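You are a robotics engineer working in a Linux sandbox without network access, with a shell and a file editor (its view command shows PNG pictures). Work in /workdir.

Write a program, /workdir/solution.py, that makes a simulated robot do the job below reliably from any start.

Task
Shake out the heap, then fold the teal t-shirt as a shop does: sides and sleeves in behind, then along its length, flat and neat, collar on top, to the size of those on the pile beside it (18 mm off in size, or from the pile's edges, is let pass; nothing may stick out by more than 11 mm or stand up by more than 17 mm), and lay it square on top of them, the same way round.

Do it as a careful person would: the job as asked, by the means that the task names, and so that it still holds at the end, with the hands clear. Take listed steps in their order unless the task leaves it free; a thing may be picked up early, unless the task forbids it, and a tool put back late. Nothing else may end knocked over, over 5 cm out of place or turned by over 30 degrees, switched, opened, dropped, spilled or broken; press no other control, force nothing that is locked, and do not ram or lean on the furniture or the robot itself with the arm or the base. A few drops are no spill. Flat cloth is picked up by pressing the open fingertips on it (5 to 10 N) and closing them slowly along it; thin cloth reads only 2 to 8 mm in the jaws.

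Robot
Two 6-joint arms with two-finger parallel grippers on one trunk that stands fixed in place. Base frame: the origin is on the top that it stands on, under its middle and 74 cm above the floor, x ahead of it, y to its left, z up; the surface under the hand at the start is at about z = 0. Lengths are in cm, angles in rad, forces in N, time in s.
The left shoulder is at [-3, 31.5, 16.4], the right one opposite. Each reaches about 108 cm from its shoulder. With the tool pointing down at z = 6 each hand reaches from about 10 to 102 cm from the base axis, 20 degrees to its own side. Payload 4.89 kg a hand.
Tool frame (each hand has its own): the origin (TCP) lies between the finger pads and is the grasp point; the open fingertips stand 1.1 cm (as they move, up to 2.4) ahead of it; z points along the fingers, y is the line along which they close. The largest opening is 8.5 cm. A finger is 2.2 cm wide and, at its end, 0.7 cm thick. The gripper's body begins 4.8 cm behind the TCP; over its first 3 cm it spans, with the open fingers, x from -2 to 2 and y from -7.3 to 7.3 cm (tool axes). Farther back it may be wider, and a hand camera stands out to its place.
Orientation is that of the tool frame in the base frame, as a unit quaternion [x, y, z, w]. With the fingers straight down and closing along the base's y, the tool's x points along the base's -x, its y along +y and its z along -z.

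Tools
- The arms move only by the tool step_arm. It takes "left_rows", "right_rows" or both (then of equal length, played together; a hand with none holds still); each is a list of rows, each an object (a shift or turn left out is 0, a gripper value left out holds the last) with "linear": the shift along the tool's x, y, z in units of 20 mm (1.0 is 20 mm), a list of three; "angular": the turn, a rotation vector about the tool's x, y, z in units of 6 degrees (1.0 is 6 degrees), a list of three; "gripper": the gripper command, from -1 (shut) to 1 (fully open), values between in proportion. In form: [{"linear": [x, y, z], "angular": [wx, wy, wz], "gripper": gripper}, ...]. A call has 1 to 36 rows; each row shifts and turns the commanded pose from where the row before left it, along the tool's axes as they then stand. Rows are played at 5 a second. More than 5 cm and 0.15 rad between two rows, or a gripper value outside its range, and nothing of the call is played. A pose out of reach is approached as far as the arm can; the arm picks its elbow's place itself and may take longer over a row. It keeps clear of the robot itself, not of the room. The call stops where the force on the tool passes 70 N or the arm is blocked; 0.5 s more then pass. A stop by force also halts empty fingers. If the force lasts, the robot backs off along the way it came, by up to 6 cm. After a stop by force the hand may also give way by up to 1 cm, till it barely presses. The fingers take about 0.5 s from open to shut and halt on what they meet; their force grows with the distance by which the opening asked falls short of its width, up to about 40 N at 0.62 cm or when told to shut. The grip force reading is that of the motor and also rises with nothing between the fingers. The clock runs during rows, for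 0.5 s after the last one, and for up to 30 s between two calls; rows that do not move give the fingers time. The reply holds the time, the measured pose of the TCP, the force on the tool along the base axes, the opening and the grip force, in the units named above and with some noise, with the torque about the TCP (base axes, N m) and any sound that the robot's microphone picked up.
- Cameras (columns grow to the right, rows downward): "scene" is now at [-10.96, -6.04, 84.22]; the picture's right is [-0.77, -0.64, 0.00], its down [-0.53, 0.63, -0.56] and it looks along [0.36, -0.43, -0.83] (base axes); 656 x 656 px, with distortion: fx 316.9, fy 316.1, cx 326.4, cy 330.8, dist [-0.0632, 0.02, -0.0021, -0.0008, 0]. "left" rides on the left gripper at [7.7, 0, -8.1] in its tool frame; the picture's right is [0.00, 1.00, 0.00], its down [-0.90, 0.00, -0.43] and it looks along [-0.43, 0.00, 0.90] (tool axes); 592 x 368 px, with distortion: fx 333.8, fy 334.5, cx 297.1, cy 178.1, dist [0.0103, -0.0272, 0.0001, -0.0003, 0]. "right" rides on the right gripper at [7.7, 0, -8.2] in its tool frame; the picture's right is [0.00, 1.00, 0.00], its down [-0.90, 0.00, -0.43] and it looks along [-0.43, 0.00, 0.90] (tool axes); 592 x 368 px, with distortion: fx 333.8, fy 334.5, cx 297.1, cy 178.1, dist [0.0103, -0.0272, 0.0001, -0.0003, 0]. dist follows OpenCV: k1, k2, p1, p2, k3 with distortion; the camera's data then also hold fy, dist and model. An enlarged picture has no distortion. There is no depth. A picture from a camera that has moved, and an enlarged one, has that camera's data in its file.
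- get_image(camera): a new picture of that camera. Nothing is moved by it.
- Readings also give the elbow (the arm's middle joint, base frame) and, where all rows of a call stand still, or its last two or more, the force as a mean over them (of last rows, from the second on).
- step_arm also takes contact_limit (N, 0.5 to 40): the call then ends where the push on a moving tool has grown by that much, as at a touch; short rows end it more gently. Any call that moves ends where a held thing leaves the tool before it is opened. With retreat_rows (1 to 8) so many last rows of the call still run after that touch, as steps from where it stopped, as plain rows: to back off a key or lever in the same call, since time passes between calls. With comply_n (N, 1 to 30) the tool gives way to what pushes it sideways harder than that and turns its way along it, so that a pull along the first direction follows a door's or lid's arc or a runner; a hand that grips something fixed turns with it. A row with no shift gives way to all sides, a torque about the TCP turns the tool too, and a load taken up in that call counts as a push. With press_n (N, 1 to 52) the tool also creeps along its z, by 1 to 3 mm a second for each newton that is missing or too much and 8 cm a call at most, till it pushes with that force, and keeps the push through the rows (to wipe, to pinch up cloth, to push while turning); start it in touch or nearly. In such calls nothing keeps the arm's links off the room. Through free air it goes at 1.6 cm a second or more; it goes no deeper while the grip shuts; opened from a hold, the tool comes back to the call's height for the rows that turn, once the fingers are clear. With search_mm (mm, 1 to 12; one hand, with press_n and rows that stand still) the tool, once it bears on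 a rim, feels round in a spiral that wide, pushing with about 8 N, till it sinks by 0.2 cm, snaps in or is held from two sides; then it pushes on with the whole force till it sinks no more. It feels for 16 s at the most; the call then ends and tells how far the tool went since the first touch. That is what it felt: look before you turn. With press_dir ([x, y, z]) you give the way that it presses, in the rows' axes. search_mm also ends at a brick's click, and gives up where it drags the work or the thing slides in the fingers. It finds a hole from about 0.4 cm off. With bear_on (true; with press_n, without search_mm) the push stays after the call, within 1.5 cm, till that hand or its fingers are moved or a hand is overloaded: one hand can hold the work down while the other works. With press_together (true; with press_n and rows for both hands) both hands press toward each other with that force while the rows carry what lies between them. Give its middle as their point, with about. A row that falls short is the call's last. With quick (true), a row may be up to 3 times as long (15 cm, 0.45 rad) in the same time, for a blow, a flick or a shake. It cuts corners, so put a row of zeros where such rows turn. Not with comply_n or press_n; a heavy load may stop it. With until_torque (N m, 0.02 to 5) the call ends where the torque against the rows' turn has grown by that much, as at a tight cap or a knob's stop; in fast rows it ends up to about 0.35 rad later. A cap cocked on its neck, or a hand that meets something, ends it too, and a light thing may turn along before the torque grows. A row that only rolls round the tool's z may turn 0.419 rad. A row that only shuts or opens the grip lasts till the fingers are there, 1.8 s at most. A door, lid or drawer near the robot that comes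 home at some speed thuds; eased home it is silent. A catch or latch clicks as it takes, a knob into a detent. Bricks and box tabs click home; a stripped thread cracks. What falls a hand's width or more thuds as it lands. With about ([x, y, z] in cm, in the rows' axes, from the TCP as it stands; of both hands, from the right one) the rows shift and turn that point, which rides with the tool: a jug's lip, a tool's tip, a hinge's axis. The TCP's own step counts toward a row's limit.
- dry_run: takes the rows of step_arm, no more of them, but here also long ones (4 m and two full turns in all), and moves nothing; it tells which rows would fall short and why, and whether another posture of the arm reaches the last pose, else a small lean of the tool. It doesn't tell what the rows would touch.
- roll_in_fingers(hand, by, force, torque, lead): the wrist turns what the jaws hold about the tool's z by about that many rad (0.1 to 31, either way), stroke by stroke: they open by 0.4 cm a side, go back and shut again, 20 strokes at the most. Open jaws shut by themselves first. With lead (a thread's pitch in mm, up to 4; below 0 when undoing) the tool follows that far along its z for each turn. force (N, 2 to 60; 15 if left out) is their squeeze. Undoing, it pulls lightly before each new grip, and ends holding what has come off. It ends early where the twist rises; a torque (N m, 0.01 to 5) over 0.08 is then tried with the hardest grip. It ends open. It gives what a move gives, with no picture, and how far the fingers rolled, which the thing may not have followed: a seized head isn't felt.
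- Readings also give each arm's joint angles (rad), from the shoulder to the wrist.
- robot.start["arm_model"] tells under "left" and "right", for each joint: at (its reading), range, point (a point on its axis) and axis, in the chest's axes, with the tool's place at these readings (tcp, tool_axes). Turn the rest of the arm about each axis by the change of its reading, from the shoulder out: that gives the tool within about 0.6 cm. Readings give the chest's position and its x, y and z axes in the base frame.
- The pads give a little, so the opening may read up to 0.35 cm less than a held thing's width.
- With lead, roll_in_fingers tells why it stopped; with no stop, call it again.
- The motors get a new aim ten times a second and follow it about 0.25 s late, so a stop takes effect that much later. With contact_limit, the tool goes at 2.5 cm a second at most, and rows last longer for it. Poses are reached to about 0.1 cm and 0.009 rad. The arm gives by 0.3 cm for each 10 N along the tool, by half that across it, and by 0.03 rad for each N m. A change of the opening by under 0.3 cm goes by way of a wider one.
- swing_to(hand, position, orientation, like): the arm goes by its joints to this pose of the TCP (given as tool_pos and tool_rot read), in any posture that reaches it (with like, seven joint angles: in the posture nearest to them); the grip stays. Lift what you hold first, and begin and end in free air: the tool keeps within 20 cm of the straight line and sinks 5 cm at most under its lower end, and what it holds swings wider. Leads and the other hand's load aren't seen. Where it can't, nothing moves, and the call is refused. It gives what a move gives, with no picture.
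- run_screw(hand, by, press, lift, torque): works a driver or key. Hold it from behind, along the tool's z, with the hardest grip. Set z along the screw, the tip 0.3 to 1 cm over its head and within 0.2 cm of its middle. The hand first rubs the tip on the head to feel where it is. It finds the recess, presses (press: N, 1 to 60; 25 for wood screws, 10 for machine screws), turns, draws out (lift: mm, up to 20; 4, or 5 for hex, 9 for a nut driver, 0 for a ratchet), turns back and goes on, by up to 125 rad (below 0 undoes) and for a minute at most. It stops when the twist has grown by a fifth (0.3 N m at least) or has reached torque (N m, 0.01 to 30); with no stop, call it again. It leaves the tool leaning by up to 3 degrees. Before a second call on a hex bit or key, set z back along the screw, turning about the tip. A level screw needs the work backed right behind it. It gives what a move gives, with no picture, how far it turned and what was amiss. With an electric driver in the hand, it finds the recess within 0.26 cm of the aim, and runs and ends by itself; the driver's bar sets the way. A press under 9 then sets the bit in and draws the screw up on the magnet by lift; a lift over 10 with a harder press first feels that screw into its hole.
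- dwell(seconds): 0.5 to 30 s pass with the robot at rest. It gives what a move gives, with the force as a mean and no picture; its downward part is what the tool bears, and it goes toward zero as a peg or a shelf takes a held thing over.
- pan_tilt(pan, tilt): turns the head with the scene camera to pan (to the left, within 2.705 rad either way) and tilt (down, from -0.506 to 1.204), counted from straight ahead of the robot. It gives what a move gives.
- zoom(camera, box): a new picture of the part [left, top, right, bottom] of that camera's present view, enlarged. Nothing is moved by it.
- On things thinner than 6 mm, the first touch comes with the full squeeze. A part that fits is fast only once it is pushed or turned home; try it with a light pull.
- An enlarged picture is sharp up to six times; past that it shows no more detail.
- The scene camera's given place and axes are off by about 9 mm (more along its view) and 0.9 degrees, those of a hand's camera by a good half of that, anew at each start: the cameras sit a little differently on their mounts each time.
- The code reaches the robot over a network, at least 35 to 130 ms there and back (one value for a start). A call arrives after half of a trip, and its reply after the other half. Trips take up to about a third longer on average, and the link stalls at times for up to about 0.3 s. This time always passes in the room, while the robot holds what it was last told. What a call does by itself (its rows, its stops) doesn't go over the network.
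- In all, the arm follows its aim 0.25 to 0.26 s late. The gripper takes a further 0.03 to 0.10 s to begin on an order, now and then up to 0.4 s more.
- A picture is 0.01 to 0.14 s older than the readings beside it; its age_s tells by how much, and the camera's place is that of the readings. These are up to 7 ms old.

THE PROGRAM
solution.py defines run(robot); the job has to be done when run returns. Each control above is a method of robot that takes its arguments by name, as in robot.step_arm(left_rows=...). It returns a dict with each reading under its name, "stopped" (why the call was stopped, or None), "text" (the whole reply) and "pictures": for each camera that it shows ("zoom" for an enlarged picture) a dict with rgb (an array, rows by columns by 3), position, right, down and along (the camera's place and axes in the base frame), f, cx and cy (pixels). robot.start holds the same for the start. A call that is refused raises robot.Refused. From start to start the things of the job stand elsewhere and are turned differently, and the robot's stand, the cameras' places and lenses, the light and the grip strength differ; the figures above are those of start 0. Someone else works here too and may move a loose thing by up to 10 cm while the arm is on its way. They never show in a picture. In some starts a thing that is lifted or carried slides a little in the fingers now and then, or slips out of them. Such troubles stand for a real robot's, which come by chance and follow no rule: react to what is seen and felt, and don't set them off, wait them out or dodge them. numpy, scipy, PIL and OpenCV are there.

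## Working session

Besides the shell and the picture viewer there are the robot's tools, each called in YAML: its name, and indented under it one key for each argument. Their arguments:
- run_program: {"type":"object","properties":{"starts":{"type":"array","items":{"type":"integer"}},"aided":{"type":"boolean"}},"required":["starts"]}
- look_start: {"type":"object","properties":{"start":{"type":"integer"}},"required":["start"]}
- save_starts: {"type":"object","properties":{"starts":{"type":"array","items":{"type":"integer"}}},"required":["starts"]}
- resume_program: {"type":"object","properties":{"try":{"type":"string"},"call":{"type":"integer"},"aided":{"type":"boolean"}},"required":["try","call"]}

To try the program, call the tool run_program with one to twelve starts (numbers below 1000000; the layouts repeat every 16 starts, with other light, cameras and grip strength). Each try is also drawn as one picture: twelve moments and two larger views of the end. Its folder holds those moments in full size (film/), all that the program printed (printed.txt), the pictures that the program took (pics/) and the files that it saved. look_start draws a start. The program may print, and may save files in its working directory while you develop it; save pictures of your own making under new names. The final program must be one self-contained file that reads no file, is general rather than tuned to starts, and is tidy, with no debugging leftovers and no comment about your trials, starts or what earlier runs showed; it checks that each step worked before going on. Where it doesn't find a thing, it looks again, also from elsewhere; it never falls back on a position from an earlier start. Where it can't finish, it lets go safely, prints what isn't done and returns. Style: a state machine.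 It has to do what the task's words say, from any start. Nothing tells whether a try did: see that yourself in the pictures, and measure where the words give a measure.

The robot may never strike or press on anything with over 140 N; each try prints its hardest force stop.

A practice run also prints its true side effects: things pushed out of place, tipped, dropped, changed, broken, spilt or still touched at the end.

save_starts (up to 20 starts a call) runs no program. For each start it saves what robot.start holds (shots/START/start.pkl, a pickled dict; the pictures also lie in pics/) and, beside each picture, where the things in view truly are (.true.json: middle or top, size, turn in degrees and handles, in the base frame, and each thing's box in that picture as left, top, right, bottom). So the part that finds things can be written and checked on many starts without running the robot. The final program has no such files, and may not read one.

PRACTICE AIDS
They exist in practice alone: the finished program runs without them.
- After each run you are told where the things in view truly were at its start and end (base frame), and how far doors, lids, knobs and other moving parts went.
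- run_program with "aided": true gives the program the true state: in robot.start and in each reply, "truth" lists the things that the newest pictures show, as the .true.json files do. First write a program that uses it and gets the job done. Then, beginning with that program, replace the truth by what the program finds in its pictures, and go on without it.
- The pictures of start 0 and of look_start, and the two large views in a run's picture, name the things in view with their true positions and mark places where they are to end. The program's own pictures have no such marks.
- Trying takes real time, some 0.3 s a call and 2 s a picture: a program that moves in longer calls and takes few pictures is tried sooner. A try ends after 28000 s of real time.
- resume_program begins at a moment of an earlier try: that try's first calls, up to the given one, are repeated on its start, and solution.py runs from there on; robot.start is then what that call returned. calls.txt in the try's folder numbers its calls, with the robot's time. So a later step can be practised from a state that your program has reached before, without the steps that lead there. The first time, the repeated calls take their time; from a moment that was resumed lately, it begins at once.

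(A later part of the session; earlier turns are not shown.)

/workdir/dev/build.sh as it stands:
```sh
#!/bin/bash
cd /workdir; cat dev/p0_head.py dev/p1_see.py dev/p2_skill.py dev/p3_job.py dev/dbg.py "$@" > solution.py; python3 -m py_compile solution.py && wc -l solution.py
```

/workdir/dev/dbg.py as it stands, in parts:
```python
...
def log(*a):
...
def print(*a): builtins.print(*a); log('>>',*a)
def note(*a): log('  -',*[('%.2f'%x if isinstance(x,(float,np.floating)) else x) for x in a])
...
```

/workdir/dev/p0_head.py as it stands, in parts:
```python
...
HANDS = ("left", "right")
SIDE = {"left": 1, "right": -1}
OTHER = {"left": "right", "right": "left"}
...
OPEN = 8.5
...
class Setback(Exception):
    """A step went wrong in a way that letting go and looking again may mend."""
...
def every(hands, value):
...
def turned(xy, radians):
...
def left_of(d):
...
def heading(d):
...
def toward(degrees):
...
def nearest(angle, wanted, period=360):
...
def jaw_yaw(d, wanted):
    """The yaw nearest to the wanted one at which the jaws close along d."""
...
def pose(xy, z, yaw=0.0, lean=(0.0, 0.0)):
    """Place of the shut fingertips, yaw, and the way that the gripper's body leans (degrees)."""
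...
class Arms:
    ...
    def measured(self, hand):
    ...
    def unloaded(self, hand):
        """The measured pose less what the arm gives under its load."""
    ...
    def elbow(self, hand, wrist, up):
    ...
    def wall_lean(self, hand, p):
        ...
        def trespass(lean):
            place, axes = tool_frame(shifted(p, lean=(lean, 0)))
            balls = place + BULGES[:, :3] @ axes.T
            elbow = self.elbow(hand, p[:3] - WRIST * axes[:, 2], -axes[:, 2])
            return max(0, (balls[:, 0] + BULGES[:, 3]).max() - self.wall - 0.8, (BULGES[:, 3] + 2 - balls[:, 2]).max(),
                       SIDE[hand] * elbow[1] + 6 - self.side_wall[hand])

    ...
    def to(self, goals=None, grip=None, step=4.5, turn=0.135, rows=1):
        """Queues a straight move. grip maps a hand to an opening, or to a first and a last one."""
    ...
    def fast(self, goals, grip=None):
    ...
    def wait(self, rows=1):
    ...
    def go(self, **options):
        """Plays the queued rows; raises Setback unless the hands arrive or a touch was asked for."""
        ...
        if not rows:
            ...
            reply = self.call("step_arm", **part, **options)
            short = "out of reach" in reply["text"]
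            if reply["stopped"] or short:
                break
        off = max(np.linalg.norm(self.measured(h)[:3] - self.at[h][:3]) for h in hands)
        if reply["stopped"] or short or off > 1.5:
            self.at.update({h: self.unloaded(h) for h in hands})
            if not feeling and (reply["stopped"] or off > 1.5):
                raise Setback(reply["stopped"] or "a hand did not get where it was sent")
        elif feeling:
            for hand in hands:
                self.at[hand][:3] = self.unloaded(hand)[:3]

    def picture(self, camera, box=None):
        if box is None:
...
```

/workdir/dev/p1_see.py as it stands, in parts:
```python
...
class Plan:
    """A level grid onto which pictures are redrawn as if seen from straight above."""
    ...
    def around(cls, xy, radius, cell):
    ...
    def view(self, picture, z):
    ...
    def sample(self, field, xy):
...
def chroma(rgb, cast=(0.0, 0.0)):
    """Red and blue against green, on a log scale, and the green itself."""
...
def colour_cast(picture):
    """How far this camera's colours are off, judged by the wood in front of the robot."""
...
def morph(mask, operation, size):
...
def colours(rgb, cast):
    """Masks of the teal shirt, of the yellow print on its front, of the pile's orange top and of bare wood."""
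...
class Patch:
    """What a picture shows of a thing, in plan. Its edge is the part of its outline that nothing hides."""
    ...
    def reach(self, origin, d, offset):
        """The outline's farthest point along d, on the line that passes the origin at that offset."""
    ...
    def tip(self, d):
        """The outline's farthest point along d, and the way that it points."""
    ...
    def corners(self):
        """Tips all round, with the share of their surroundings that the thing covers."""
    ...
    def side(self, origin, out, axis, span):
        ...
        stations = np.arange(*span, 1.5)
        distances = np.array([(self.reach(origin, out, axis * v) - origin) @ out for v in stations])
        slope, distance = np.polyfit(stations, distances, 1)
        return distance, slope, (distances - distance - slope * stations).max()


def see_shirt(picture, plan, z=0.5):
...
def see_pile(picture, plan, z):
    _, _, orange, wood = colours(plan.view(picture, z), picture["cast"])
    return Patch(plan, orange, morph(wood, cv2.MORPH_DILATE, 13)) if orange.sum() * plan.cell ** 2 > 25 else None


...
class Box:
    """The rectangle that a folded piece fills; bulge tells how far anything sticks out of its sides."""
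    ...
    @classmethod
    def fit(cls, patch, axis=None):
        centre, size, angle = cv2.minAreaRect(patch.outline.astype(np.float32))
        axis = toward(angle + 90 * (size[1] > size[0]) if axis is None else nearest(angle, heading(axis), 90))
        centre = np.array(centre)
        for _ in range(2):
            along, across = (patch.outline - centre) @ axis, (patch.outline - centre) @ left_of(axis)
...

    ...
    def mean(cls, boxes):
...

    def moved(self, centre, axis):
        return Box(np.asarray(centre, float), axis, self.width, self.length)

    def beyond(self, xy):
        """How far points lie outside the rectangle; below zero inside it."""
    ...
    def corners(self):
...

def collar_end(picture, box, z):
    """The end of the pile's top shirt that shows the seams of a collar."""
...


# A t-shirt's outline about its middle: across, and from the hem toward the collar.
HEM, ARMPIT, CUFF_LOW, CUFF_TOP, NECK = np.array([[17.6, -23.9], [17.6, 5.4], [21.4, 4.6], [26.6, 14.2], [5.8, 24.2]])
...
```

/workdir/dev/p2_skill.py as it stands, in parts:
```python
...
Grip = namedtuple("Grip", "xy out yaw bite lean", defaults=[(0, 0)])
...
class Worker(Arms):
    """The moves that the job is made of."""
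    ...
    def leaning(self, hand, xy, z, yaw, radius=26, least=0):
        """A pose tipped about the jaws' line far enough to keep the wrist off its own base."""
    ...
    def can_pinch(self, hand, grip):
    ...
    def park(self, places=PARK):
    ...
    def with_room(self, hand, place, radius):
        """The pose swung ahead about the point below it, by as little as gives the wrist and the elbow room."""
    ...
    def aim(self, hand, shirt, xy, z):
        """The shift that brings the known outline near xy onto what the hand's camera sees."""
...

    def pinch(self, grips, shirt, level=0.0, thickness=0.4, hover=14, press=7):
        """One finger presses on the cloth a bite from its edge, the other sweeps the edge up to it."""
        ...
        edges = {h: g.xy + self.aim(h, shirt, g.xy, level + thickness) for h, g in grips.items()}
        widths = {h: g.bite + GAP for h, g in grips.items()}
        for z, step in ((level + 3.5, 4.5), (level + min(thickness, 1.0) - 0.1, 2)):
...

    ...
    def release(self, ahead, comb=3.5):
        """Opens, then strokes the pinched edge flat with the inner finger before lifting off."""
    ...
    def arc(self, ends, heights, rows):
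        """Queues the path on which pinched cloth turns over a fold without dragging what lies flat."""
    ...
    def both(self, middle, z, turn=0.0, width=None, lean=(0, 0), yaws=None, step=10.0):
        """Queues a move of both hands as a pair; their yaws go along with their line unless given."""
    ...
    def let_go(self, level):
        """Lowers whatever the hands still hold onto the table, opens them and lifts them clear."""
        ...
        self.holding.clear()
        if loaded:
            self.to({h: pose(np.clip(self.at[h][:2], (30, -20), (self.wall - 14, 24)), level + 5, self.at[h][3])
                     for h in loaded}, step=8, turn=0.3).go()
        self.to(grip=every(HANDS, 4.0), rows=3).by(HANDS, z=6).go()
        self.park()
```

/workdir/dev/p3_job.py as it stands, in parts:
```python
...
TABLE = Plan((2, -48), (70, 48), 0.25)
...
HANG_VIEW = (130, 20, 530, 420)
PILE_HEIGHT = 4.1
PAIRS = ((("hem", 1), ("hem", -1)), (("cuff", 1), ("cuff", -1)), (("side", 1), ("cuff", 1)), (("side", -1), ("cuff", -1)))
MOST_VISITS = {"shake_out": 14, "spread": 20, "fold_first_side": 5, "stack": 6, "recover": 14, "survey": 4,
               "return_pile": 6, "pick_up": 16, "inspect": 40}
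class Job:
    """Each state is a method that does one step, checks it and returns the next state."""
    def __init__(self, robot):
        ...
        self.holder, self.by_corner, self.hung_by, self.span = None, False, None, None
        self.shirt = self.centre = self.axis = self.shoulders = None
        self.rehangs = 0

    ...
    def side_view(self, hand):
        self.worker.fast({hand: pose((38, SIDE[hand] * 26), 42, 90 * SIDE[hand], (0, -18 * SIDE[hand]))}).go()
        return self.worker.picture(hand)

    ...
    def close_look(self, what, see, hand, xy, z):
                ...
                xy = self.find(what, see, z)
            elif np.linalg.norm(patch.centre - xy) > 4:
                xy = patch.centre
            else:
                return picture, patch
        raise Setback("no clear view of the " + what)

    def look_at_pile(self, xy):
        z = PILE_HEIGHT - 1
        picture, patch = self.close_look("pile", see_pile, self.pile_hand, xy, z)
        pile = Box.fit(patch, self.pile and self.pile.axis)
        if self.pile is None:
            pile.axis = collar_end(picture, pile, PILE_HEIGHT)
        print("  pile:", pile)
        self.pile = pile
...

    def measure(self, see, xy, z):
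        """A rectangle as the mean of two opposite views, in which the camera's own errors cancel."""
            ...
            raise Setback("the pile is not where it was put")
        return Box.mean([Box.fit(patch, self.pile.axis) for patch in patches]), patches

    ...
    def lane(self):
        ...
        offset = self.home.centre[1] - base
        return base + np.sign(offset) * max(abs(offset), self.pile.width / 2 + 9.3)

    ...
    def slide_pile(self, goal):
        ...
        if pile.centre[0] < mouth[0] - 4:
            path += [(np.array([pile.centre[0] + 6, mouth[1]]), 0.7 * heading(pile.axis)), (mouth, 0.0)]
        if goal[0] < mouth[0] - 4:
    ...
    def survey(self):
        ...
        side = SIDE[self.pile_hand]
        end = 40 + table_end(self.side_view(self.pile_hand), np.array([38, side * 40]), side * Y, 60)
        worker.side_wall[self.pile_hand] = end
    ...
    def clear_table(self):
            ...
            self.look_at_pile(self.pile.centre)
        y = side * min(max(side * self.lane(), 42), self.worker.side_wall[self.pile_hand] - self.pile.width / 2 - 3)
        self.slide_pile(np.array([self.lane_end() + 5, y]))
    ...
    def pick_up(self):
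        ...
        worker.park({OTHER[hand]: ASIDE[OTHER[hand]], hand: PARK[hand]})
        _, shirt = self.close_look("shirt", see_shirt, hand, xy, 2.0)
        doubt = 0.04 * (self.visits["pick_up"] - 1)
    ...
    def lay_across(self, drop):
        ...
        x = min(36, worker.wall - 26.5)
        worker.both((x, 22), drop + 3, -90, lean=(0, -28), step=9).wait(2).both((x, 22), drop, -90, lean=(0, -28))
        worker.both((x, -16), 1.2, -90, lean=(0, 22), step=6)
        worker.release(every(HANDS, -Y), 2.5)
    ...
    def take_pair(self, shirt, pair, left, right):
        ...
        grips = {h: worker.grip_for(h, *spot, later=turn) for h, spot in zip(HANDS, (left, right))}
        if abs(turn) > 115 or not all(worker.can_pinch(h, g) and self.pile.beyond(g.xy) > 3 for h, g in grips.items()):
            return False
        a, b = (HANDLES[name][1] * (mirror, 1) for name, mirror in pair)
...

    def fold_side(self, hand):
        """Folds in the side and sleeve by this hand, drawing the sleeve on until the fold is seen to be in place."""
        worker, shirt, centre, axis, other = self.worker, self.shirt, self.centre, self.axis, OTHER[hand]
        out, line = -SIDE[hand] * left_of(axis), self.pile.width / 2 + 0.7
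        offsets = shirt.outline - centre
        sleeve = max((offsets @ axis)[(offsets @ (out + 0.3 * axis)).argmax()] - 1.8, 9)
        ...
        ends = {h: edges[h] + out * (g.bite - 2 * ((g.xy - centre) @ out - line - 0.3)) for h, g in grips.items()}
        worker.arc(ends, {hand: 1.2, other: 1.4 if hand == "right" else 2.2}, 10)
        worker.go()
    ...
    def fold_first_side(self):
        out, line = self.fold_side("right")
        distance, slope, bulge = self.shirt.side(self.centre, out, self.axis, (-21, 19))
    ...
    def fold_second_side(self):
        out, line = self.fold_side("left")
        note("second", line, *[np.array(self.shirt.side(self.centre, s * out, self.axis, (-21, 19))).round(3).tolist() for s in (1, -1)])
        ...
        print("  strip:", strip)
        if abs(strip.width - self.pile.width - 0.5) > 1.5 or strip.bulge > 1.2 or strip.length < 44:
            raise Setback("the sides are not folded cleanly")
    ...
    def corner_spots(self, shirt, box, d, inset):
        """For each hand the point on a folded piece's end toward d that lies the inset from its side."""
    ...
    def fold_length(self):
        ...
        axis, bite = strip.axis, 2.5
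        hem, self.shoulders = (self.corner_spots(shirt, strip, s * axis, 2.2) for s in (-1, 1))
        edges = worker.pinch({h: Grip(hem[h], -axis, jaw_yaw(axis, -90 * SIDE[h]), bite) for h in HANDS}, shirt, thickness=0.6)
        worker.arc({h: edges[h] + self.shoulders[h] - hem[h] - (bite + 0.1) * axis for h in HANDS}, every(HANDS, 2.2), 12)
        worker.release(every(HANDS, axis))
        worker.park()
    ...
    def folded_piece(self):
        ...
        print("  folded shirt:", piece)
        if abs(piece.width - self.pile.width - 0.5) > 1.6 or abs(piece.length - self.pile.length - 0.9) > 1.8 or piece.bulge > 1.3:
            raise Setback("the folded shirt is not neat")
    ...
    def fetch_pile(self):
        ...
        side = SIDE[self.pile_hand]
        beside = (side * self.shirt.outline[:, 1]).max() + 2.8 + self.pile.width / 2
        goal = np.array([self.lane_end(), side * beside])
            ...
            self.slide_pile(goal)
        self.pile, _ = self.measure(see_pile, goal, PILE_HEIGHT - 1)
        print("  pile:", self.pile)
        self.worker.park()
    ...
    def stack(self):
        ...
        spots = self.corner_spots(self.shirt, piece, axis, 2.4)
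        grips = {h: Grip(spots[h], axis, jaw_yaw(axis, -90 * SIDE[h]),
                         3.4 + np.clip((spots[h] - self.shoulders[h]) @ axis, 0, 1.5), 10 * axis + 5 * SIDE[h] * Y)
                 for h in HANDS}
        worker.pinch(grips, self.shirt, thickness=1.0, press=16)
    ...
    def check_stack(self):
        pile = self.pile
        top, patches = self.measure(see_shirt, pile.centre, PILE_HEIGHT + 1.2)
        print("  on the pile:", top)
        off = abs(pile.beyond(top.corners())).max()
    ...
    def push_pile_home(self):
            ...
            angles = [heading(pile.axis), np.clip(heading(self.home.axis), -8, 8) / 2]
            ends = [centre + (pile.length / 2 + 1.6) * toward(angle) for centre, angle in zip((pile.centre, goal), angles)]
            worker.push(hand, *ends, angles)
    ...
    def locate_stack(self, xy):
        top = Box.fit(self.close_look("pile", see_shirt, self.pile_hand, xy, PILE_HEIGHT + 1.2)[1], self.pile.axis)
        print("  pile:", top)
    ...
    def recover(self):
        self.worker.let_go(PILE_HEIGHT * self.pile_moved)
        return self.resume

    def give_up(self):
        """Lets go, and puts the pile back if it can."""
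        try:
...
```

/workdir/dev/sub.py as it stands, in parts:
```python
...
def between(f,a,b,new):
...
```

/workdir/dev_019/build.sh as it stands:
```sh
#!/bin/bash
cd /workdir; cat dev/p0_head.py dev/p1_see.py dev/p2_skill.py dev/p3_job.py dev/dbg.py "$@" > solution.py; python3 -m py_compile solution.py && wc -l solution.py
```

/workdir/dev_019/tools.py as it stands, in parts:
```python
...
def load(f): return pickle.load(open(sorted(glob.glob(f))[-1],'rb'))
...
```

```bash
cd /workdir && for s in 21 28; do grep -v 'stops so far' runs/020_start$s/log.txt | grep -A14 's: fold_length' | cut -c1-150 | head -13; done; cat > /tmp/t.py <<'E'
import os,sys,pickle; os.chdir('/tmp')
src=''.join(open('/workdir/dev/'+f).read() for f in('p0_head.py','p1_see.py','p2_skill.py','p3_job.py')); exec(src)
np.set_printoptions(precision=1,suppress=True,linewidth=200)
for f,g in(('21/034','21/037'),('28/031','28/034')):
    L=lambda f:pickle.load(open('/workdir/runs/020_start%s_overview_s.pkl'%f,'rb'))
    p=L(f); cast=colour_cast(p); p['cast']=cast; s=see_shirt(p,TABLE,.8); b=Box.fit(s,-X); J=Job.__new__(Job)
    print(f,b,[J.corner_spots(s,b,d*b.axis,2.2) for d in(-1,1)],'tips',s.outline[:,0].min(), 'corners',[s.tip(toward(a))[0] for a in(45,135,225,315)],[t['corners'] for t in p['truth']])
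    p=L(g); p['cast']=cast; s=see_shirt(p,TABLE,1.3); print(s.outline[:,0].min(),s.outline[:,0].max(),[s.tip(toward(a))[0] for a in(45,135,225,315)],[t['corners'] for t in p['truth']])
E
python3 /tmp/t.py
```

```text
>> 159 s: fold_length
#102 pinch<fold_length t 160.8 r1366 | 58.5 8.8 14.1 F 0.8 0.0 0.1 o8.53 g0 | 58.5 -8.9 13.7 F -0.2 -0.2 0.1 o8.52 g0
   pic 035_aim_l #103
  - aim left [-1.   1.4] 0.22
   pic 036_aim_r #104
  - aim right [-1.4  0.8] 0.34
#105 pinch<fold_length t 162.7 r1374 | 62.2 10.2 0.6 F 0.0 -0.3 1.6 o3.52 g0 | 62.3 -8.3 0.5 F -0.9 -0.2 4.2 o3.53 g1
#106 pinch<fold_length t 164.3 r1390 | 60.7 10.2 0.5 F 2.2 -0.2 5.6 o0.17 g38 | 60.8 -8.4 0.5 F 1.9 -0.2 5.7 o0.16 g39
#107 release<fold_length t 167.4 r1422 | 17.6 9.4 1.9 F -0.3 -0.3 0.8 o0.17 g38 | 16.1 -9.0 2.0 F 0.9 -0.5 0.1 o0.16 g39
#108 release<fold_length t 169.6 r1444 | 12.4 9.4 9.9 F -0.8 0.8 0.1 o2.97 g0 | 11.1 -9.2 9.9 F 0.4 -1.0 0.4 o3.0 g0
#109 park<fold_length t 171.6 r1446 | 45.8 19.7 41.2 F 0.1 0.9 0.4 o8.46 g0 | 46.1 -19.9 41.9 F 1.3 -0.4 -0.5 o8.51 g0
   pic 037_overview_s #110
>>   folded shirt: 22.9 x 25.5 at (27.6, -0.9) heading -178, bulge 0.2
>> 140 s: fold_length
#93 pinch<fold_length t 142.3 r1214 | 61.5 12.5 13.9 F -0.2 0.8 0.8 o8.51 g0 | 62.1 -6.4 14.0 F 0.2 -0.3 0.1 o8.53 g0
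   pic 032_aim_l #94
  - aim left [ 1.2 -1.8] 0.22
   pic 033_aim_r #95
  - aim right [ 0.6 -2. ] 0.26
#96 pinch<fold_length t 144.2 r1223 | 62.2 10.5 0.5 F -0.7 0.0 1.0 o3.51 g0 | 61.8 -8.6 0.6 F 0.0 0.3 0.1 o3.48 g0
#97 pinch<fold_length t 145.8 r1244 | 60.8 10.5 0.4 F 2.8 0.3 7.7 o0.19 g26 | 60.4 -8.7 0.4 F 1.4 -0.4 5.9 o0.16 g26
#98 release<fold_length t 149.6 r1286 | 18.0 7.3 2.0 F 0.9 -0.3 -0.4 o0.19 g26 | 17.3 -10.3 1.9 F 0.6 -0.5 1.2 o0.16 g26
#99 release<fold_length t 151.8 r1309 | 12.8 6.6 10.0 F 0.6 0.5 0.2 o2.98 g0 | 12.2 -10.7 9.9 F 0.5 0.5 0.1 o2.97 g0
#100 park<fold_length t 154.4 r1314 | 45.5 19.5 41.8 F 0.7 0.2 0.4 o8.48 g0 | 45.4 -19.9 41.8 F 0.4 0.0 -0.3 o8.48 g0
   pic 034_overview_s #101
>>   folded shirt: 23.0 x 25.6 at (23.9, -0.6) heading 180, bulge 0.3
21/034 21.9 x 49.9 at (39.3, -0.7) heading -179, bulge 0.4 [{'left': array([64. ,  8.7]), 'right': array([64.5, -9. ])}, {'left': array([16.,  8.]), 'right': array([15. , -9.9])}] tips 14.25 corners [array([63.6, 10.3]), array([17.4,  9.4]), array([ 16.3, -11.5]), array([ 64.1, -10.6])] [[[61.9, 11.6, 0.3], [17.1, 11.2, 1.2], [15.9, -11.1, 1.1], [62.4, -10.0, 1.0]]]
14.75 40.25 [array([39.6, 10.1]), array([17.6,  9.9]), array([ 16.7, -11.7]), array([ 39.8, -11.5])] [[[38.2, 11.3, 1.8], [16.6, 10.9, 1.4], [15.3, -10.6, 1.9], [38.3, -10.8, 1.7]]]
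28/031 22.1 x 49.6 at (37.7, 1.3) heading -176, bulge 0.8 [{'left': array([61.8, 12.4]), 'right': array([62.2, -6.3])}, {'left': array([14.4,  8.9]), 'right': array([14.1, -8.7])}] tips 13.0 corners [array([61.7, 14.2]), array([16.1, 10.3]), array([15. , -9.2]), array([62., -8.])] [[[62.4, 12.9, 1.0], [17.1, 9.8, 1.3], [15.6, -10.3, 0.4], [62.3, -10.1, 0.8]]]
10.75 36.75 [array([36. ,  9.8]), array([13.6,  9.6]), array([ 13., -12.]), array([ 35. , -11.5])] [[[15.2, 9.5, 1.4], [13.2, -12.8, 0.9], [35.1, -12.8, 2.0], [37.3, 8.4, 1.6]]]
```

```bash
cd /workdir && cat > /tmp/t.py <<'E'
import os,sys,pickle,re,glob; os.chdir('/tmp')
src=''.join(open('/workdir/dev/'+f).read() for f in('p0_head.py','p1_see.py','p2_skill.py','p3_job.py')); exec(src)
np.set_printoptions(precision=2,suppress=True,linewidth=200)
st=pickle.load(open('/workdir/shots/0/start.pkl','rb'))
class R: start=st
w=Worker(R); D=[]
for run in('21','28'):
  L=open('/workdir/runs/020_start%s/log.txt'%run).read().split('\n'); last=None
  for l in L:
    if l.startswith('#') and l.count('|')==2: last=[np.array(x.split()[:3],float) for x in l.split('|')[1:]]; t=float(l.split()[3])
    elif l.startswith('#'): last=None
    m=re.match(r'   pic (\d+_aim_r)',l)
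    if m and last:
        w.reading=pickle.load(open('/workdir/runs/020_start%s/%s.pkl'%(run,m[1]),'rb'))['read']
        print(m[1],'dt %.1f'%(w.reading['time_s']-t),*[w.measured(h)[:3]-p for h,p in zip(HANDS,last)],'z',*['%.2f'%w.measured(h)[2] for h in HANDS])
E
python3 /tmp/t.py
```

```text
017_aim_r dt 0.0 [ 0.02 -0.03  0.02] [-0.    0.01 -0.02] z 13.92 13.68
020_aim_r dt 0.0 [-0.04 -0.03 -0.04] [ 0.03  0.01 -0.01] z 13.86 13.79
024_aim_r dt 0.0 [ 0.03 -0.02 -0.02] [ 0.   -0.03 -0.04] z 13.88 14.46
027_aim_r dt 0.0 [0.04 0.02 0.03] [ 0.05  0.03 -0.05] z 13.83 14.05
032_aim_r dt 0.0 [ 0.01 -0.01 -0.03] [ 0.05 -0.01  0.  ] z 13.87 14.10
036_aim_r dt 0.0 [ 0.02 -0.02 -0.03] [-0.02  0.02 -0.04] z 14.07 13.66
046_aim_r dt 0.0 [-0.01 -0.05 -0.01] [ 0.05 -0.04  0.03] z 14.09 14.23
055_aim_r dt 0.0 [-0.04  0.02  0.01] [-0.05 -0.02 -0.02] z 14.01 13.68
017_aim_r dt 0.0 [ 0.04 -0.02  0.01] [ 0.01  0.02 -0.01] z 13.81 14.19
021_aim_r dt 0.0 [ 0.01 -0.03 -0.05] [0.04 0.02 0.04] z 13.75 14.14
024_aim_r dt 0.0 [ 0.04 -0.03 -0.01] [-0.03 -0.01 -0.03] z 13.99 14.07
029_aim_r dt 0.0 [ 0.03  0.02 -0.04] [-0.05 -0.05  0.02] z 13.96 13.82
033_aim_r dt 0.0 [-0.02  0.   -0.02] [-0.04  0.    0.03] z 13.88 14.03
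042_aim_r dt 0.0 [-0.01 -0.03 -0.03] [0.03 0.03 0.  ] z 14.07 14.00
046_aim_r dt 0.0 [-0.04  0.04 -0.05] [-0.02  0.03  0.  ] z 14.25 14.00
049_aim_r dt 0.0 [ 0.02 -0.03  0.02] [ 0.04 -0.02  0.  ] z 13.92 14.00
054_aim_r dt 0.0 [0.01 0.02 0.  ] [-0.01  0.03 -0.01] z 13.90 14.09
059_aim_r dt 0.0 [0.01 0.   0.03] [-0.05 -0.01  0.03] z 13.93 14.13
```

```bash
cd /workdir && for s in 16 21 22 28; do grep -v 'stops so far' runs/020_start$s/log.txt | grep -A4 'lay_across t' | cut -c1-210 | head -9; echo; done; grep -h -i 'dry' runs/*/log.txt | head -5
```

```text
#66 release<lay_across t 104.5 r952 | 52.6 21.8 50.5 F -0.8 0.3 1.0 o0.13 g30 | 19.3 20.7 50.4 F 1.1 0.1 -0.4 o0.22 g30
    ! right hand out of reach, approached as far as the arm can: row 8 (row 8: the arm would meet the other arm; short by 0.9 cm and 0.035 rad)
>>   setback: a hand did not get where it was sent
>> 104 s: recover
#67 let_go<recover t 105.3 r961 | 52.4 21.8 42.5 F -2.1 -0.4 0.9 o0.13 g30 | 19.5 20.7 49.6 F 2.1 -0.3 0.3 o0.22 g30
--
#113 release<lay_across t 183.6 r1701 | 52.4 22.1 50.5 F -1.1 -0.6 -0.3 o0.24 g30 | 19.2 20.8 50.5 F 0.5 0.2 -1.4 o0.23 g30
    ! right hand out of reach, approached as far as the arm can: row 8 (row 8: the arm would meet the other arm; short by 1.2 cm and 0.035 rad)
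>>   setback: a hand did not get where it was sent

#178 release<lay_across t 292.9 r2312 | 51.9 21.9 50.4 F -1.3 0.2 0.2 o0.25 g39 | 20.3 20.3 50.3 F 1.1 0.0 -1.0 o0.26 g39
    ! right hand out of reach, approached as far as the arm can: row 8 (row 8: the arm would meet the other arm; short by 1.7 cm and 0.07 rad)
>>   setback: a hand did not get where it was sent
>> 293 s: recover
#179 let_go<recover t 294.7 r2329 | 51.9 21.6 5.2 F 0.0 -0.5 0.2 o0.25 g39 | 30.2 20.5 5.5 F -0.2 -0.1 -0.3 o0.26 g39
```

```bash
cd /workdir && mkdir -p dev_020 && cp dev/p*.py dev/dbg.py dev_020/ && cat > /tmp/e.py <<'E'
import sys; sys.path.insert(0,'dev'); from sub import *
# --- motion
between('0','        off = max(np.linalg.norm(self.measured(h)','    def picture(','''        off = max(np.linalg.norm(self.measured(h)[:3] - self.at[h][:3]) for h in hands)
        for hand in hands:
            error = self.unloaded(hand) - self.at[hand]
            if np.linalg.norm(error[3:]) < (4 if feeling else 1.2):
                error *= [1 if feeling or off > 1.2 else 0.5] * 3 + [0] * 3
            self.at[hand] = self.at[hand] + error
        if not feeling and (reply["stopped"] or off > 2):
            raise Setback(reply["stopped"] or "a hand did not get where it was sent")

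''')
sub('0','''            short = "out of reach" in reply["text"]
            if reply["stopped"] or short:''','''            if reply["stopped"] or "out of reach" in reply["text"]:''')
sub('0','SIDE[hand] * elbow[1] + 6 - self.side_wall[hand]','SIDE[hand] * elbow[1] + 7.5 - self.side_wall[hand]')
# --- seeing
sub('1','''        distances = np.array([(self.reach(origin, out, axis * v) - origin) @ out for v in stations])
''','''        points = np.array([self.reach(origin, out, axis * v) for v in stations])
        shown = self.plan.sample(self.off_ground, points) < 0.9
        if shown.sum() >= 4:
            stations, points = stations[shown], points[shown]
        distances = (points - origin) @ out
''')
sub('1','''        centre, size, angle = cv2.minAreaRect(patch.outline.astype(np.float32))
        axis = toward(angle + 90 * (size[1] > size[0]) if axis is None else nearest(angle, heading(axis), 90))
        centre = np.array(centre)
''','''        def gaps(angle):
            outline, edge = (turned(points, -np.radians(angle)) for points in (patch.outline, patch.edge))
            return np.minimum(np.minimum(edge - outline.min(0), outline.max(0) - edge).min(1), 2).sum()

        angle = min(range(90), key=gaps)
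        size = np.ptp(turned(patch.outline, -np.radians(angle)), axis=0)
        axis = toward(angle + 90 * (size[1] > size[0]) if axis is None else nearest(angle, heading(axis), 90))
        centre = patch.centre
''')
sub('1','''    def moved(self, centre, axis):''','''    def grown(self, rim):
        return Box(self.centre, self.axis, self.width + 2 * rim, self.length + 2 * rim, self.bulge)

    def moved(self, centre, axis):''')
# --- skills
between('2','    def pinch(self','        widths = {h','''    def locate(self, grips, shirt, level=0.0, thickness=0.4, hover=14):
        """Brings the hands over their grips and tells where their own cameras see these."""
        self.fast({h: self.with_room(h, self.leaning(h, np.minimum(g.xy, (self.wall - 9, 99)), level + hover, g.yaw), 24)
                   for h, g in grips.items()}, every(grips, OPEN)).go()
        return {h: g.xy + self.aim(h, shirt, g.xy, level + thickness) for h, g in grips.items()}

    def pinch(self, grips, shirt, level=0.0, thickness=0.4, hover=14, press=7):
        """One finger presses on the cloth a bite from its edge, the other sweeps the edge up to it."""
        hands = list(grips)
        edges = self.locate(grips, shirt, level, thickness, hover)
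''')
sub('2','''        if loaded:
            self.to({h: pose(np.clip(self.at[h][:2], (30, -20), (self.wall - 14, 24)), level + 5, self.at[h][3])
                     for h in loaded}, step=8, turn=0.3).go()
''','''        if len(loaded) == 2:
            self.both(np.array([38, 0]), self.at["left"][2], step=8).both(np.array([38, 0]), level + 5, step=8).go()
        elif loaded:
            self.to({h: pose(np.clip(self.at[h][:2], (30, -20), (self.wall - 14, 24)), level + 5, self.at[h][3])
                     for h in loaded}, step=8, turn=0.3).go()
''')
# --- job
sub('3','PILE_HEIGHT = 4.1\n','PILE_HEIGHT = 4.1\nPILE_RIM = 0.4\n')
sub('3','pose((38, SIDE[hand] * 26), 42, 90','pose((43, SIDE[hand] * 26), 42, 90')
sub('3','np.array([38, side * 40])','np.array([43, side * 40])')
sub('3','pile = Box.fit(patch, self.pile and self.pile.axis)','pile = Box.fit(patch, self.pile and self.pile.axis).grown(PILE_RIM)')
sub('3','self.pile.width / 2 + 9.3)','self.pile.width / 2 + 9.0)')
sub('3','self.pile.width / 2 - 3)','self.pile.width / 2 - 2.6)')
sub('3','''            path += [(np.array([pile.centre[0] + 6, mouth[1]]), 0.7 * heading(pile.axis)), (mouth, 0.0)]''','''            swing = np.sign(mouth[1] - self.worker.base[hand][1]) * 0.35 * pile.length * abs(pile.axis[1])
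            path += [(np.array([pile.centre[0] + 7, mouth[1] + swing]), 0.7 * heading(pile.axis)), (mouth, 0.0)]''')
sub('3','''        worker.both((x, 22), drop + 3, -90, lean=(0, -28), step=9).wait(2).both((x, 22), drop, -90, lean=(0, -28))
''','''        worker.both((x, 3), drop + 3, -90, lean=(0, -28), step=9).wait(2).both((x, 3), drop, -90, lean=(0, -28))
        worker.both((x, 16), drop - 13, -90, lean=(0, -28), step=6)
''')
sub('3','''        if abs(turn) > 115 or not all(worker.can_pinch(h, g) and self.pile.beyond(g.xy) > 3 for h, g in grips.items()):
''','''        if (abs(turn) > 115 or np.linalg.norm(left[0] - right[0]) < 18
                or not all(worker.can_pinch(h, g) and self.pile.beyond(g.xy) > 3 for h, g in grips.items())):
''')
sub('3','def fold_side(self, hand):','def fold_side(self, hand, taper):')
sub('3','self.pile.width / 2 + 0.7\n','self.pile.width / 2 - 0.3\n')
sub('3','''        worker.arc(ends, {hand: 1.2,''','''        ends[hand] -= 2 * taper * out
        worker.arc(ends, {hand: 1.2,''')
sub('3','self.fold_side("right")','self.fold_side("right", 0.3)')
sub('3','self.fold_side("left")','self.fold_side("left", 0.9)')
sub('3','''abs(strip.width - self.pile.width - 0.5) > 1.5 or strip.bulge > 1.2''','''abs(strip.width - self.pile.width + 0.4) > 1.8 or strip.bulge > 1.4''')
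between('3','        hem, self.shoulders = (self.corner','        worker.release(every(HANDS, axis))','''        hem, shoulders = ({h: Grip(xy, -axis, jaw_yaw(axis, -90 * SIDE[h]), bite)
                           for h, xy in self.corner_spots(shirt, strip, s * axis, 2.2).items()} for s in (-1, 1))
        ends = worker.locate(shoulders, shirt, thickness=0.6)
        edges = worker.pinch(hem, shirt, thickness=0.6)
        middle = (ends["left"] + ends["right"]) / 2 - (bite - 1.3) * axis
        worker.arc({h: middle + (edges[h] - edges[OTHER[h]]) / 2 for h in HANDS}, every(HANDS, 2.4), 12)
''')
sub('3','''abs(piece.width - self.pile.width - 0.5) > 1.6 or abs(piece.length - self.pile.length - 0.9) > 1.8 or piece.bulge > 1.3''',
 '''abs(piece.width - self.pile.width - 0.4) > 1.8 or abs(piece.length - self.pile.length - 0.8) > 1.9 or piece.bulge > 1.4''')
sub('3','.max() + 2.8 + self.pile.width / 2','.max() + 2.4 + self.pile.width / 2')
sub('3','''        self.pile, _ = self.measure(see_pile, goal, PILE_HEIGHT - 1)
''','''        self.pile = self.measure(see_pile, goal, PILE_HEIGHT - 1)[0].grown(PILE_RIM)
''')
sub('3','''        grips = {h: Grip(spots[h], axis, jaw_yaw(axis, -90 * SIDE[h]),
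                         3.4 + np.clip((spots[h] - self.shoulders[h]) @ axis, 0, 1.5), 10 * axis + 5 * SIDE[h] * Y)
                 for h in HANDS}''','''        tips = (self.shirt.outline @ axis).max()
        grips = {h: Grip(spots[h], axis, jaw_yaw(axis, -90 * SIDE[h]), np.clip(4.8 + spots[h] @ axis - tips, 3.4, 5),
                         10 * axis + 5 * SIDE[h] * Y) for h in HANDS}''')
sub('3','self.shirt = self.centre = self.axis = self.shoulders = None','self.shirt = self.centre = self.axis = None')
sub('3','(pile.length / 2 + 1.6)','(pile.length / 2 + 1.2)')
sub('3','''        self.worker.let_go(PILE_HEIGHT * self.pile_moved)
        return self.resume''','''        self.worker.let_go(PILE_HEIGHT * self.pile_moved)
        if min(self.worker.reading[h + "_opening"] for h in HANDS) < OPEN / 2:
            print("  a gripper no longer opens")
            return self.give_up
        return self.resume''')
E
python3 /tmp/e.py && dev/build.sh && cat > /tmp/t.py <<'E'
import os,sys,pickle,glob; os.chdir('/tmp')
src=''.join(open('/workdir/dev/'+f).read() for f in('p0_head.py','p1_see.py','p2_skill.py','p3_job.py')); exec(src)
np.set_printoptions(precision=1,suppress=True,linewidth=200)
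for f in sorted(glob.glob('/workdir/runs/0[12][09]_start*/*_above_r.pkl')):
    p=pickle.load(open(f,'rb')); T=[t for t in p['truth'] or [] if 'teal' not in t['name']]
    if not T or 'centre' not in T[-1] and 'middle' not in T[-1] and 'top' not in T[-1]: continue
    t=max(T,key=lambda t:(t.get('top') or t.get('middle') or t['centre'])[2]); c=np.array((t.get('top') or t.get('middle') or t['centre'])[:2])
    q=see_pile(p,Plan.around(c,30,.15),3.1)
    if q is None or q.area<300: continue
    try: b=Box.fit(q).grown(.4); b.axis=collar_end(p,b,4.1); print(f[14:-4],b,'| true',c,t.get('turn'),t.get('turn_deg'),'shown %.2f'%q.shown)
    except Setback as e: print(f,e)
print(T)
E
python3 /tmp/t.py | cut -c1-260
```

```text
1374 solution.py
019_start0/005_above_r 21.1 x 24.1 at (20.4, -65.8) heading -2, bulge 0.4 | true [ 20.7 -65.1] None None shown 1.00
019_start0/006_above_r 21.1 x 23.9 at (20.3, -65.8) heading -2, bulge 0.3 | true [ 20.7 -65.1] None None shown 1.00
019_start12/006_above_r 20.9 x 23.8 at (10.8, -75.9) heading -3, bulge 0.3 | true [ 11.4 -75.8] None None shown 1.00
019_start12/042_above_r 21.0 x 23.7 at (10.7, -76.0) heading -3, bulge 0.2 | true [ 11.4 -75.8] None None shown 1.00
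019_start12/043_above_r 20.9 x 23.6 at (39.0, -22.1) heading -1, bulge 0.2 | true [ 39.  -22.3] None None shown 1.00
019_start12/044_above_r 20.7 x 23.6 at (38.9, -23.0) heading -2, bulge 0.3 | true [ 39.  -22.3] None None shown 1.00
019_start5/005_above_r 21.5 x 24.3 at (19.0, -60.2) heading 6, bulge 0.3 | true [ 19.4 -60. ] None None shown 0.86
019_start5/006_above_r 21.6 x 24.2 at (19.1, -60.1) heading 6, bulge 0.3 | true [ 19.4 -60. ] None None shown 1.00
019_start6/005_above_r 20.9 x 23.8 at (12.5, -63.9) heading 2, bulge 0.4 | true [ 13.1 -64. ] None None shown 1.00
019_start6/006_above_r 21.1 x 23.7 at (12.2, -64.1) heading 2, bulge 0.3 | true [ 13.1 -64. ] None None shown 1.00
020_start16/005_above_r 21.3 x 24.1 at (21.5, -65.7) heading -2, bulge 0.3 | true [ 20.7 -65.1] None None shown 1.00
020_start16/006_above_r 21.4 x 24.3 at (21.4, -65.5) heading -2, bulge 0.3 | true [ 20.7 -65.1] None None shown 1.00
020_start19/005_above_r 21.5 x 24.3 at (23.4, -62.7) heading -5, bulge 0.2 | true [ 23.4 -63.7] None None shown 1.00
020_start21/005_above_r 21.2 x 23.7 at (19.4, -60.5) heading 6, bulge 0.3 | true [ 19.4 -60. ] None None shown 1.00
020_start21/006_above_r 21.2 x 23.7 at (19.3, -60.4) heading 6, bulge 0.2 | true [ 19.4 -60. ] None None shown 1.00
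020_start22/005_above_r 20.5 x 21.8 at (14.1, -64.3) heading 90, bulge 0.3 | true [ 13.1 -64. ] None None shown 1.00
020_start22/006_above_r 21.3 x 24.0 at (12.4, -64.4) heading 2, bulge 0.2 | true [ 13.1 -64. ] None None shown 1.00
020_start26/005_above_r 18.1 x 27.4 at (-1.0, -19.6) heading -24, bulge 4.6 | true [ -1.7 -21.5] None None shown 1.00
020_start26/006_above_r 18.2 x 27.5 at (-1.0, -19.6) heading -24, bulge 4.7 | true [ -1.7 -21.5] None None shown 1.00
020_start26/009_above_r 22.1 x 24.1 at (5.1, -21.9) heading 18, bulge 0.9 | true [  4.7 -21.7] None None shown 1.00
020_start26/013_above_r 21.9 x 23.9 at (5.1, -21.9) heading -163, bulge 0.4 | true [  4.7 -21.7] None None shown 1.00
020_start26/014_above_r 21.2 x 24.2 at (38.2, -36.2) heading -4, bulge 0.3 | true [ 38.7 -36. ] None None shown 1.00
020_start26/057_above_r 21.2 x 24.2 at (37.9, -36.7) heading -6, bulge 0.3 | true [ 38.3 -36.5] None None shown 1.00
020_start28/006_above_r 21.3 x 24.1 at (11.2, -76.1) heading -3, bulge 0.3 | true [ 11.4 -75.8] None None shown 1.00
[]
```

```bash
cd /workdir && cat > /tmp/t2.py <<'E'
import os,sys,pickle,glob; os.chdir('/tmp')
src=''.join(open('/workdir/dev/'+f).read() for f in('p0_head.py','p1_see.py','p2_skill.py','p3_job.py')); exec(src)
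ims=[]
for f,c in(('26/006_above_r',(-2,-22)),('26/013_above_r',(5,-22)),('22/005_above_r',(13,-64)),('26/003_views_s',(-2,-22))):
    p=pickle.load(open('/workdir/runs/020_start%s.pkl'%f,'rb')); P=Plan.around(c,27,.15); v=P.view(p,3.1)
    t,y,o,w=colours(v,p['cast']); m=v.copy(); m[w]=(0,200,0); m[o]=(255,0,0); q=see_pile(p,P,3.1)
    for e in q.edge: i,j=np.round((e-P.low)/P.cell).astype(int); m[i-1:i+2,j-1:j+2]=255
    b=Box.fit(q).grown(.4); print(b,q.shown); v=v.copy(); cv2.polylines(v,[np.round((b.corners()[[0,1,3,2]]-P.low)/P.cell)[:,::-1].astype(np.int32)],True,(0,0,255))
    ims.append(np.vstack([v[::-1,::-1],m[::-1,::-1]]))
cv2.imwrite('/workdir/pics/a.png',np.hstack(ims)[...,::-1])
E
python3 /tmp/t2.py
```

```text
18.2 x 27.4 at (-1.0, -19.7) heading -24, bulge 4.8 1.0
21.9 x 23.9 at (5.1, -21.9) heading 17, bulge 0.4 1.0
20.4 x 21.8 at (14.1, -64.3) heading 90, bulge 0.4 1.0
17.7 x 26.6 at (-3.2, -20.1) heading 21, bulge 3.0 1.0
```

View /workdir/pics/a.png

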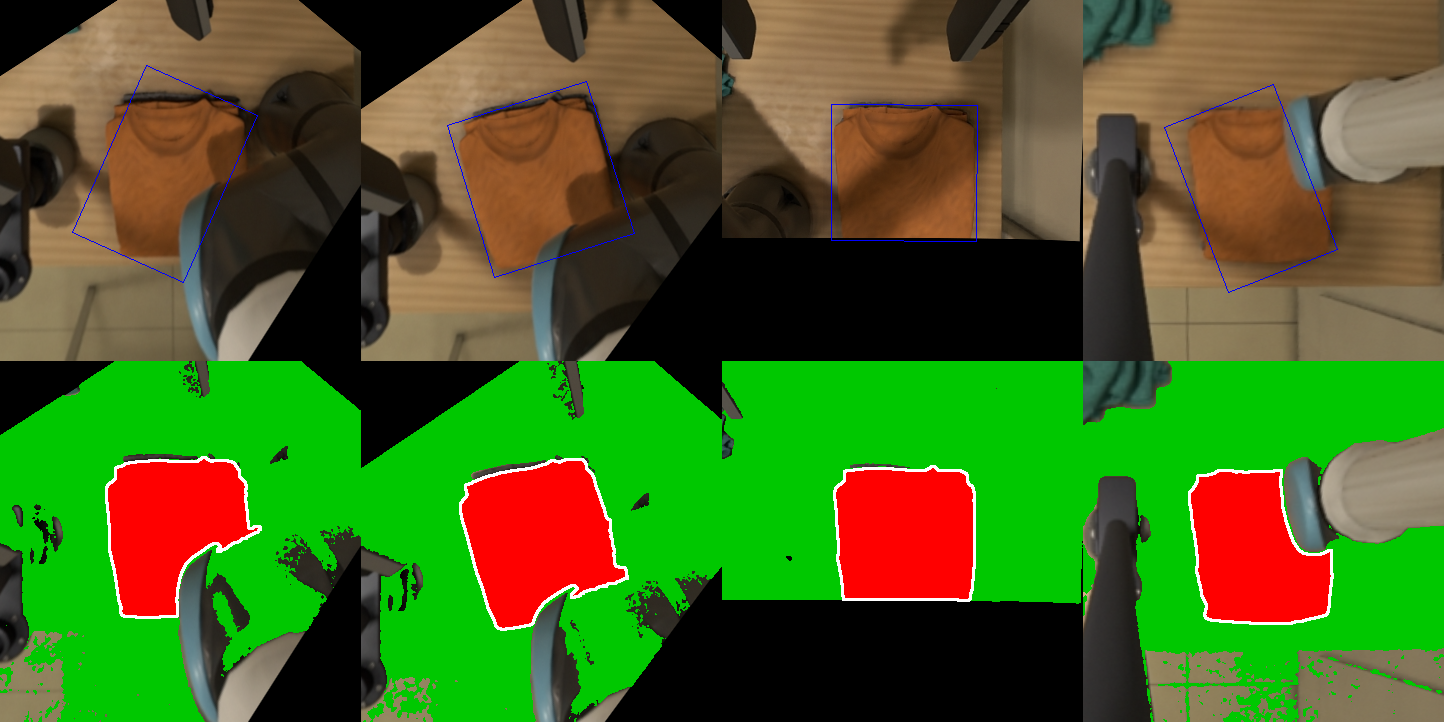

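```bash
cd /workdir && cat > /tmp/e.py <<'E'
import sys; sys.path.insert(0,'dev'); from sub import *
sub('1','''        points = np.array([self.reach(origin, out, axis * v) for v in stations])
        shown = self.plan.sample(self.off_ground, points) < 0.9
        if shown.sum() >= 4:
            stations, points = stations[shown], points[shown]
        distances = (points - origin) @ out
''','''        distances = np.array([(self.reach(origin, out, axis * v) - origin) @ out for v in stations])
        undented = distances > np.percentile(distances, 70) - 2.2
        stations, distances = stations[undented], distances[undented]
''')
sub('1','''            outline, edge = (turned(points, -np.radians(angle)) for points in (patch.outline, patch.edge))
            return np.minimum(np.minimum(edge - outline.min(0), outline.max(0) - edge).min(1), 2).sum()

        angle = min(range(90), key=gaps)
        size = np.ptp(turned(patch.outline, -np.radians(angle)), axis=0)
        axis = toward(angle + 90 * (size[1] > size[0]) if axis is None else nearest(angle, heading(axis), 90))
        centre = patch.centre
''','''            outline = turned(patch.outline, -np.radians(angle))
            return np.minimum(abs(outline - np.percentile(outline, (4, 96), axis=0)[:, None]).min((0, 2)), 1).sum()

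        centre, axis = patch.centre, toward(nearest(min(range(90), key=gaps), heading(axis), 90))
''')
sub('1','def fit(cls, patch, axis=None):\n','def fit(cls, patch, axis):\n        """The rectangle whose axis lies nearest to the given one; a corner of the patch may be hidden."""\n')
between('1','def collar_end(','# A t-shirt','''def collar_score(picture, box, z):
    """How much more the seams of a collar show at the box's forward end than at the other; above 1 if it is there."""
    plan = Plan.around(box.centre, 18, 0.15)
    shade = np.log(chroma(plan.view(picture, z))[2])
    seams = np.minimum(abs(cv2.GaussianBlur(shade, (0, 0), 1.5) - cv2.GaussianBlur(shade, (0, 0), 5)), 0.04)
    along, across = (plan.xy - box.centre) @ box.axis, (plan.xy - box.centre) @ left_of(box.axis)
    ahead, behind = (seams[(abs(s * along - box.length / 2 + 5.5) < 3) & (abs(across) < 5)].mean() for s in (1, -1))
    return ahead / behind


''')
sub('1','return Patch(plan, orange, morph(wood, cv2.MORPH_DILATE, 13)) if','return Patch(plan, orange, wood) if')
sub('3','''        picture, patch = self.close_look("pile", see_pile, self.pile_hand, xy, z)
        pile = Box.fit(patch, self.pile and self.pile.axis).grown(PILE_RIM)
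        if self.pile is None:
            pile.axis = collar_end(picture, pile, PILE_HEIGHT)
''','''        pile = Box.fit(self.close_look("pile", see_pile, self.pile_hand, xy, z), X).grown(PILE_RIM)
''')
sub('3','''            elif np.linalg.norm(patch.centre - xy) > 4:
                xy = patch.centre
            else:
                return picture, patch''','''            elif np.linalg.norm(patch.centre - xy) > 2.5:
                xy = patch.centre
            else:
                return patch''')
sub('3','_, shirt = self.close_look("shirt"','shirt = self.close_look("shirt"')
sub('3','PILE_HEIGHT + 1.2)[1], self.pile.axis)','PILE_HEIGHT + 1.2), self.pile.axis)')
sub('3','''        return Box.mean([Box.fit(patch, self.pile.axis) for patch in patches]), patches''',
'''        boxes = [Box.fit(patch, X) for patch in patches]
        collar = np.mean([collar_score(picture, box, z + 1) for picture, box in zip(pictures, boxes)])
        return Box.mean(boxes), collar, patches''')
sub('3','''        self.pile = self.measure(see_pile, goal, PILE_HEIGHT - 1)[0].grown(PILE_RIM)
        print("  pile:", self.pile)
        self.worker.park()
''','''        top, collar, _ = self.measure(see_pile, goal, PILE_HEIGHT - 1)
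        self.pile = top.grown(PILE_RIM)
        print("  pile:", self.pile)
        note("collar", collar)
        self.worker.park()
        if collar < 0.8:
            print("  the pile's collar faces the robot, and the shirt cannot be turned over that way")
            return self.give_up
''')
sub('3','''        top, patches = self.measure(see_shirt, pile.centre, PILE_HEIGHT + 1.2)
''','''        top, collar, patches = self.measure(see_shirt, pile.centre, PILE_HEIGHT + 1.2)
        note("collar", collar, [p.front for p in patches])
''')
E
python3 /tmp/e.py && dev/build.sh && sed -i "s/b=Box.fit(q).grown(.4); b.axis=collar_end(p,b,4.1); print(f\[14:-4\],b,'| true',c,.*/b=Box.fit(q,X).grown(.4); print(f[14:-4],b,'| true',c,[v for k,v in t.items() if 'turn' in k],'collar %.2f'%collar_score(p,b,4.1))/" /tmp/t.py && python3 /tmp/t.py | cut -c1-200; sed -i 's/Box.fit(q)/Box.fit(q,X)/' /tmp/t2.py; python3 /tmp/t2.py
```

```text
1375 solution.py
019_start0/005_above_r 21.1 x 24.1 at (20.4, -65.8) heading -2, bulge 0.4 | true [ 20.7 -65.1] [] collar 1.81
019_start0/006_above_r 21.1 x 23.9 at (20.3, -65.8) heading -2, bulge 0.3 | true [ 20.7 -65.1] [] collar 1.73
019_start12/006_above_r 20.9 x 23.8 at (10.8, -75.9) heading -3, bulge 0.3 | true [ 11.4 -75.8] [] collar 2.50
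019_start12/042_above_r 20.9 x 23.7 at (10.7, -75.9) heading -3, bulge 0.2 | true [ 11.4 -75.8] [] collar 2.28
019_start12/043_above_r 20.9 x 23.6 at (39.0, -22.1) heading -1, bulge 0.2 | true [ 39.  -22.3] [] collar 2.82
019_start12/044_above_r 20.7 x 23.6 at (39.0, -23.0) heading -2, bulge 0.3 | true [ 39.  -22.3] [] collar 1.72
019_start5/005_above_r 21.5 x 24.3 at (19.1, -60.2) heading 6, bulge 0.4 | true [ 19.4 -60. ] [] collar 1.40
019_start5/006_above_r 21.6 x 24.2 at (19.1, -60.1) heading 6, bulge 0.3 | true [ 19.4 -60. ] [] collar 1.70
019_start6/005_above_r 20.9 x 23.8 at (12.5, -63.9) heading 2, bulge 0.4 | true [ 13.1 -64. ] [] collar 2.13
019_start6/006_above_r 21.1 x 23.7 at (12.1, -64.1) heading 2, bulge 0.4 | true [ 13.1 -64. ] [] collar 1.94
020_start16/005_above_r 21.3 x 24.1 at (21.5, -65.7) heading -2, bulge 0.4 | true [ 20.7 -65.1] [] collar 1.77
020_start16/006_above_r 21.4 x 24.3 at (21.4, -65.5) heading -2, bulge 0.3 | true [ 20.7 -65.1] [] collar 1.87
020_start19/005_above_r 21.5 x 24.3 at (23.4, -62.6) heading -5, bulge 0.3 | true [ 23.4 -63.7] [] collar 1.46
020_start21/005_above_r 21.1 x 23.7 at (19.4, -60.5) heading 6, bulge 0.3 | true [ 19.4 -60. ] [] collar 1.82
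020_start21/006_above_r 21.2 x 23.7 at (19.3, -60.4) heading 6, bulge 0.3 | true [ 19.4 -60. ] [] collar 1.82
020_start22/005_above_r 21.4 x 20.9 at (14.1, -64.5) heading 2, bulge 0.2 | true [ 13.1 -64. ] [] collar 1.87
020_start22/006_above_r 21.3 x 23.9 at (12.4, -64.4) heading 2, bulge 0.3 | true [ 13.1 -64. ] [] collar 1.87
020_start26/005_above_r 22.6 x 24.6 at (-0.9, -22.2) heading 11, bulge 0.7 | true [ -1.7 -21.5] [] collar 1.08
020_start26/006_above_r 22.0 x 24.4 at (-1.3, -22.0) heading 6, bulge 1.4 | true [ -1.7 -21.5] [] collar 1.14
020_start26/009_above_r 22.1 x 24.1 at (5.1, -21.9) heading 18, bulge 0.9 | true [  4.7 -21.7] [] collar 1.31
020_start26/013_above_r 21.9 x 23.9 at (5.1, -21.9) heading 17, bulge 0.4 | true [  4.7 -21.7] [] collar 1.14
020_start26/014_above_r 21.2 x 24.2 at (38.2, -36.2) heading -4, bulge 0.4 | true [ 38.7 -36. ] [] collar 2.46
020_start26/057_above_r 21.2 x 24.1 at (37.9, -36.7) heading -6, bulge 0.3 | true [ 38.3 -36.5] [] collar 2.50
020_start28/006_above_r 21.3 x 24.2 at (11.3, -76.1) heading -4, bulge 0.3 | true [ 11.4 -75.8] [] collar 2.44
[]
22.0 x 24.4 at (-1.2, -22.1) heading 6, bulge 1.4 1.0
21.9 x 23.9 at (5.1, -21.9) heading 17, bulge 0.4 1.0
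21.4 x 21.0 at (14.0, -64.5) heading 2, bulge 0.2 1.0
21.3 x 24.3 at (-2.7, -22.0) heading 3, bulge 0.4 1.0
```

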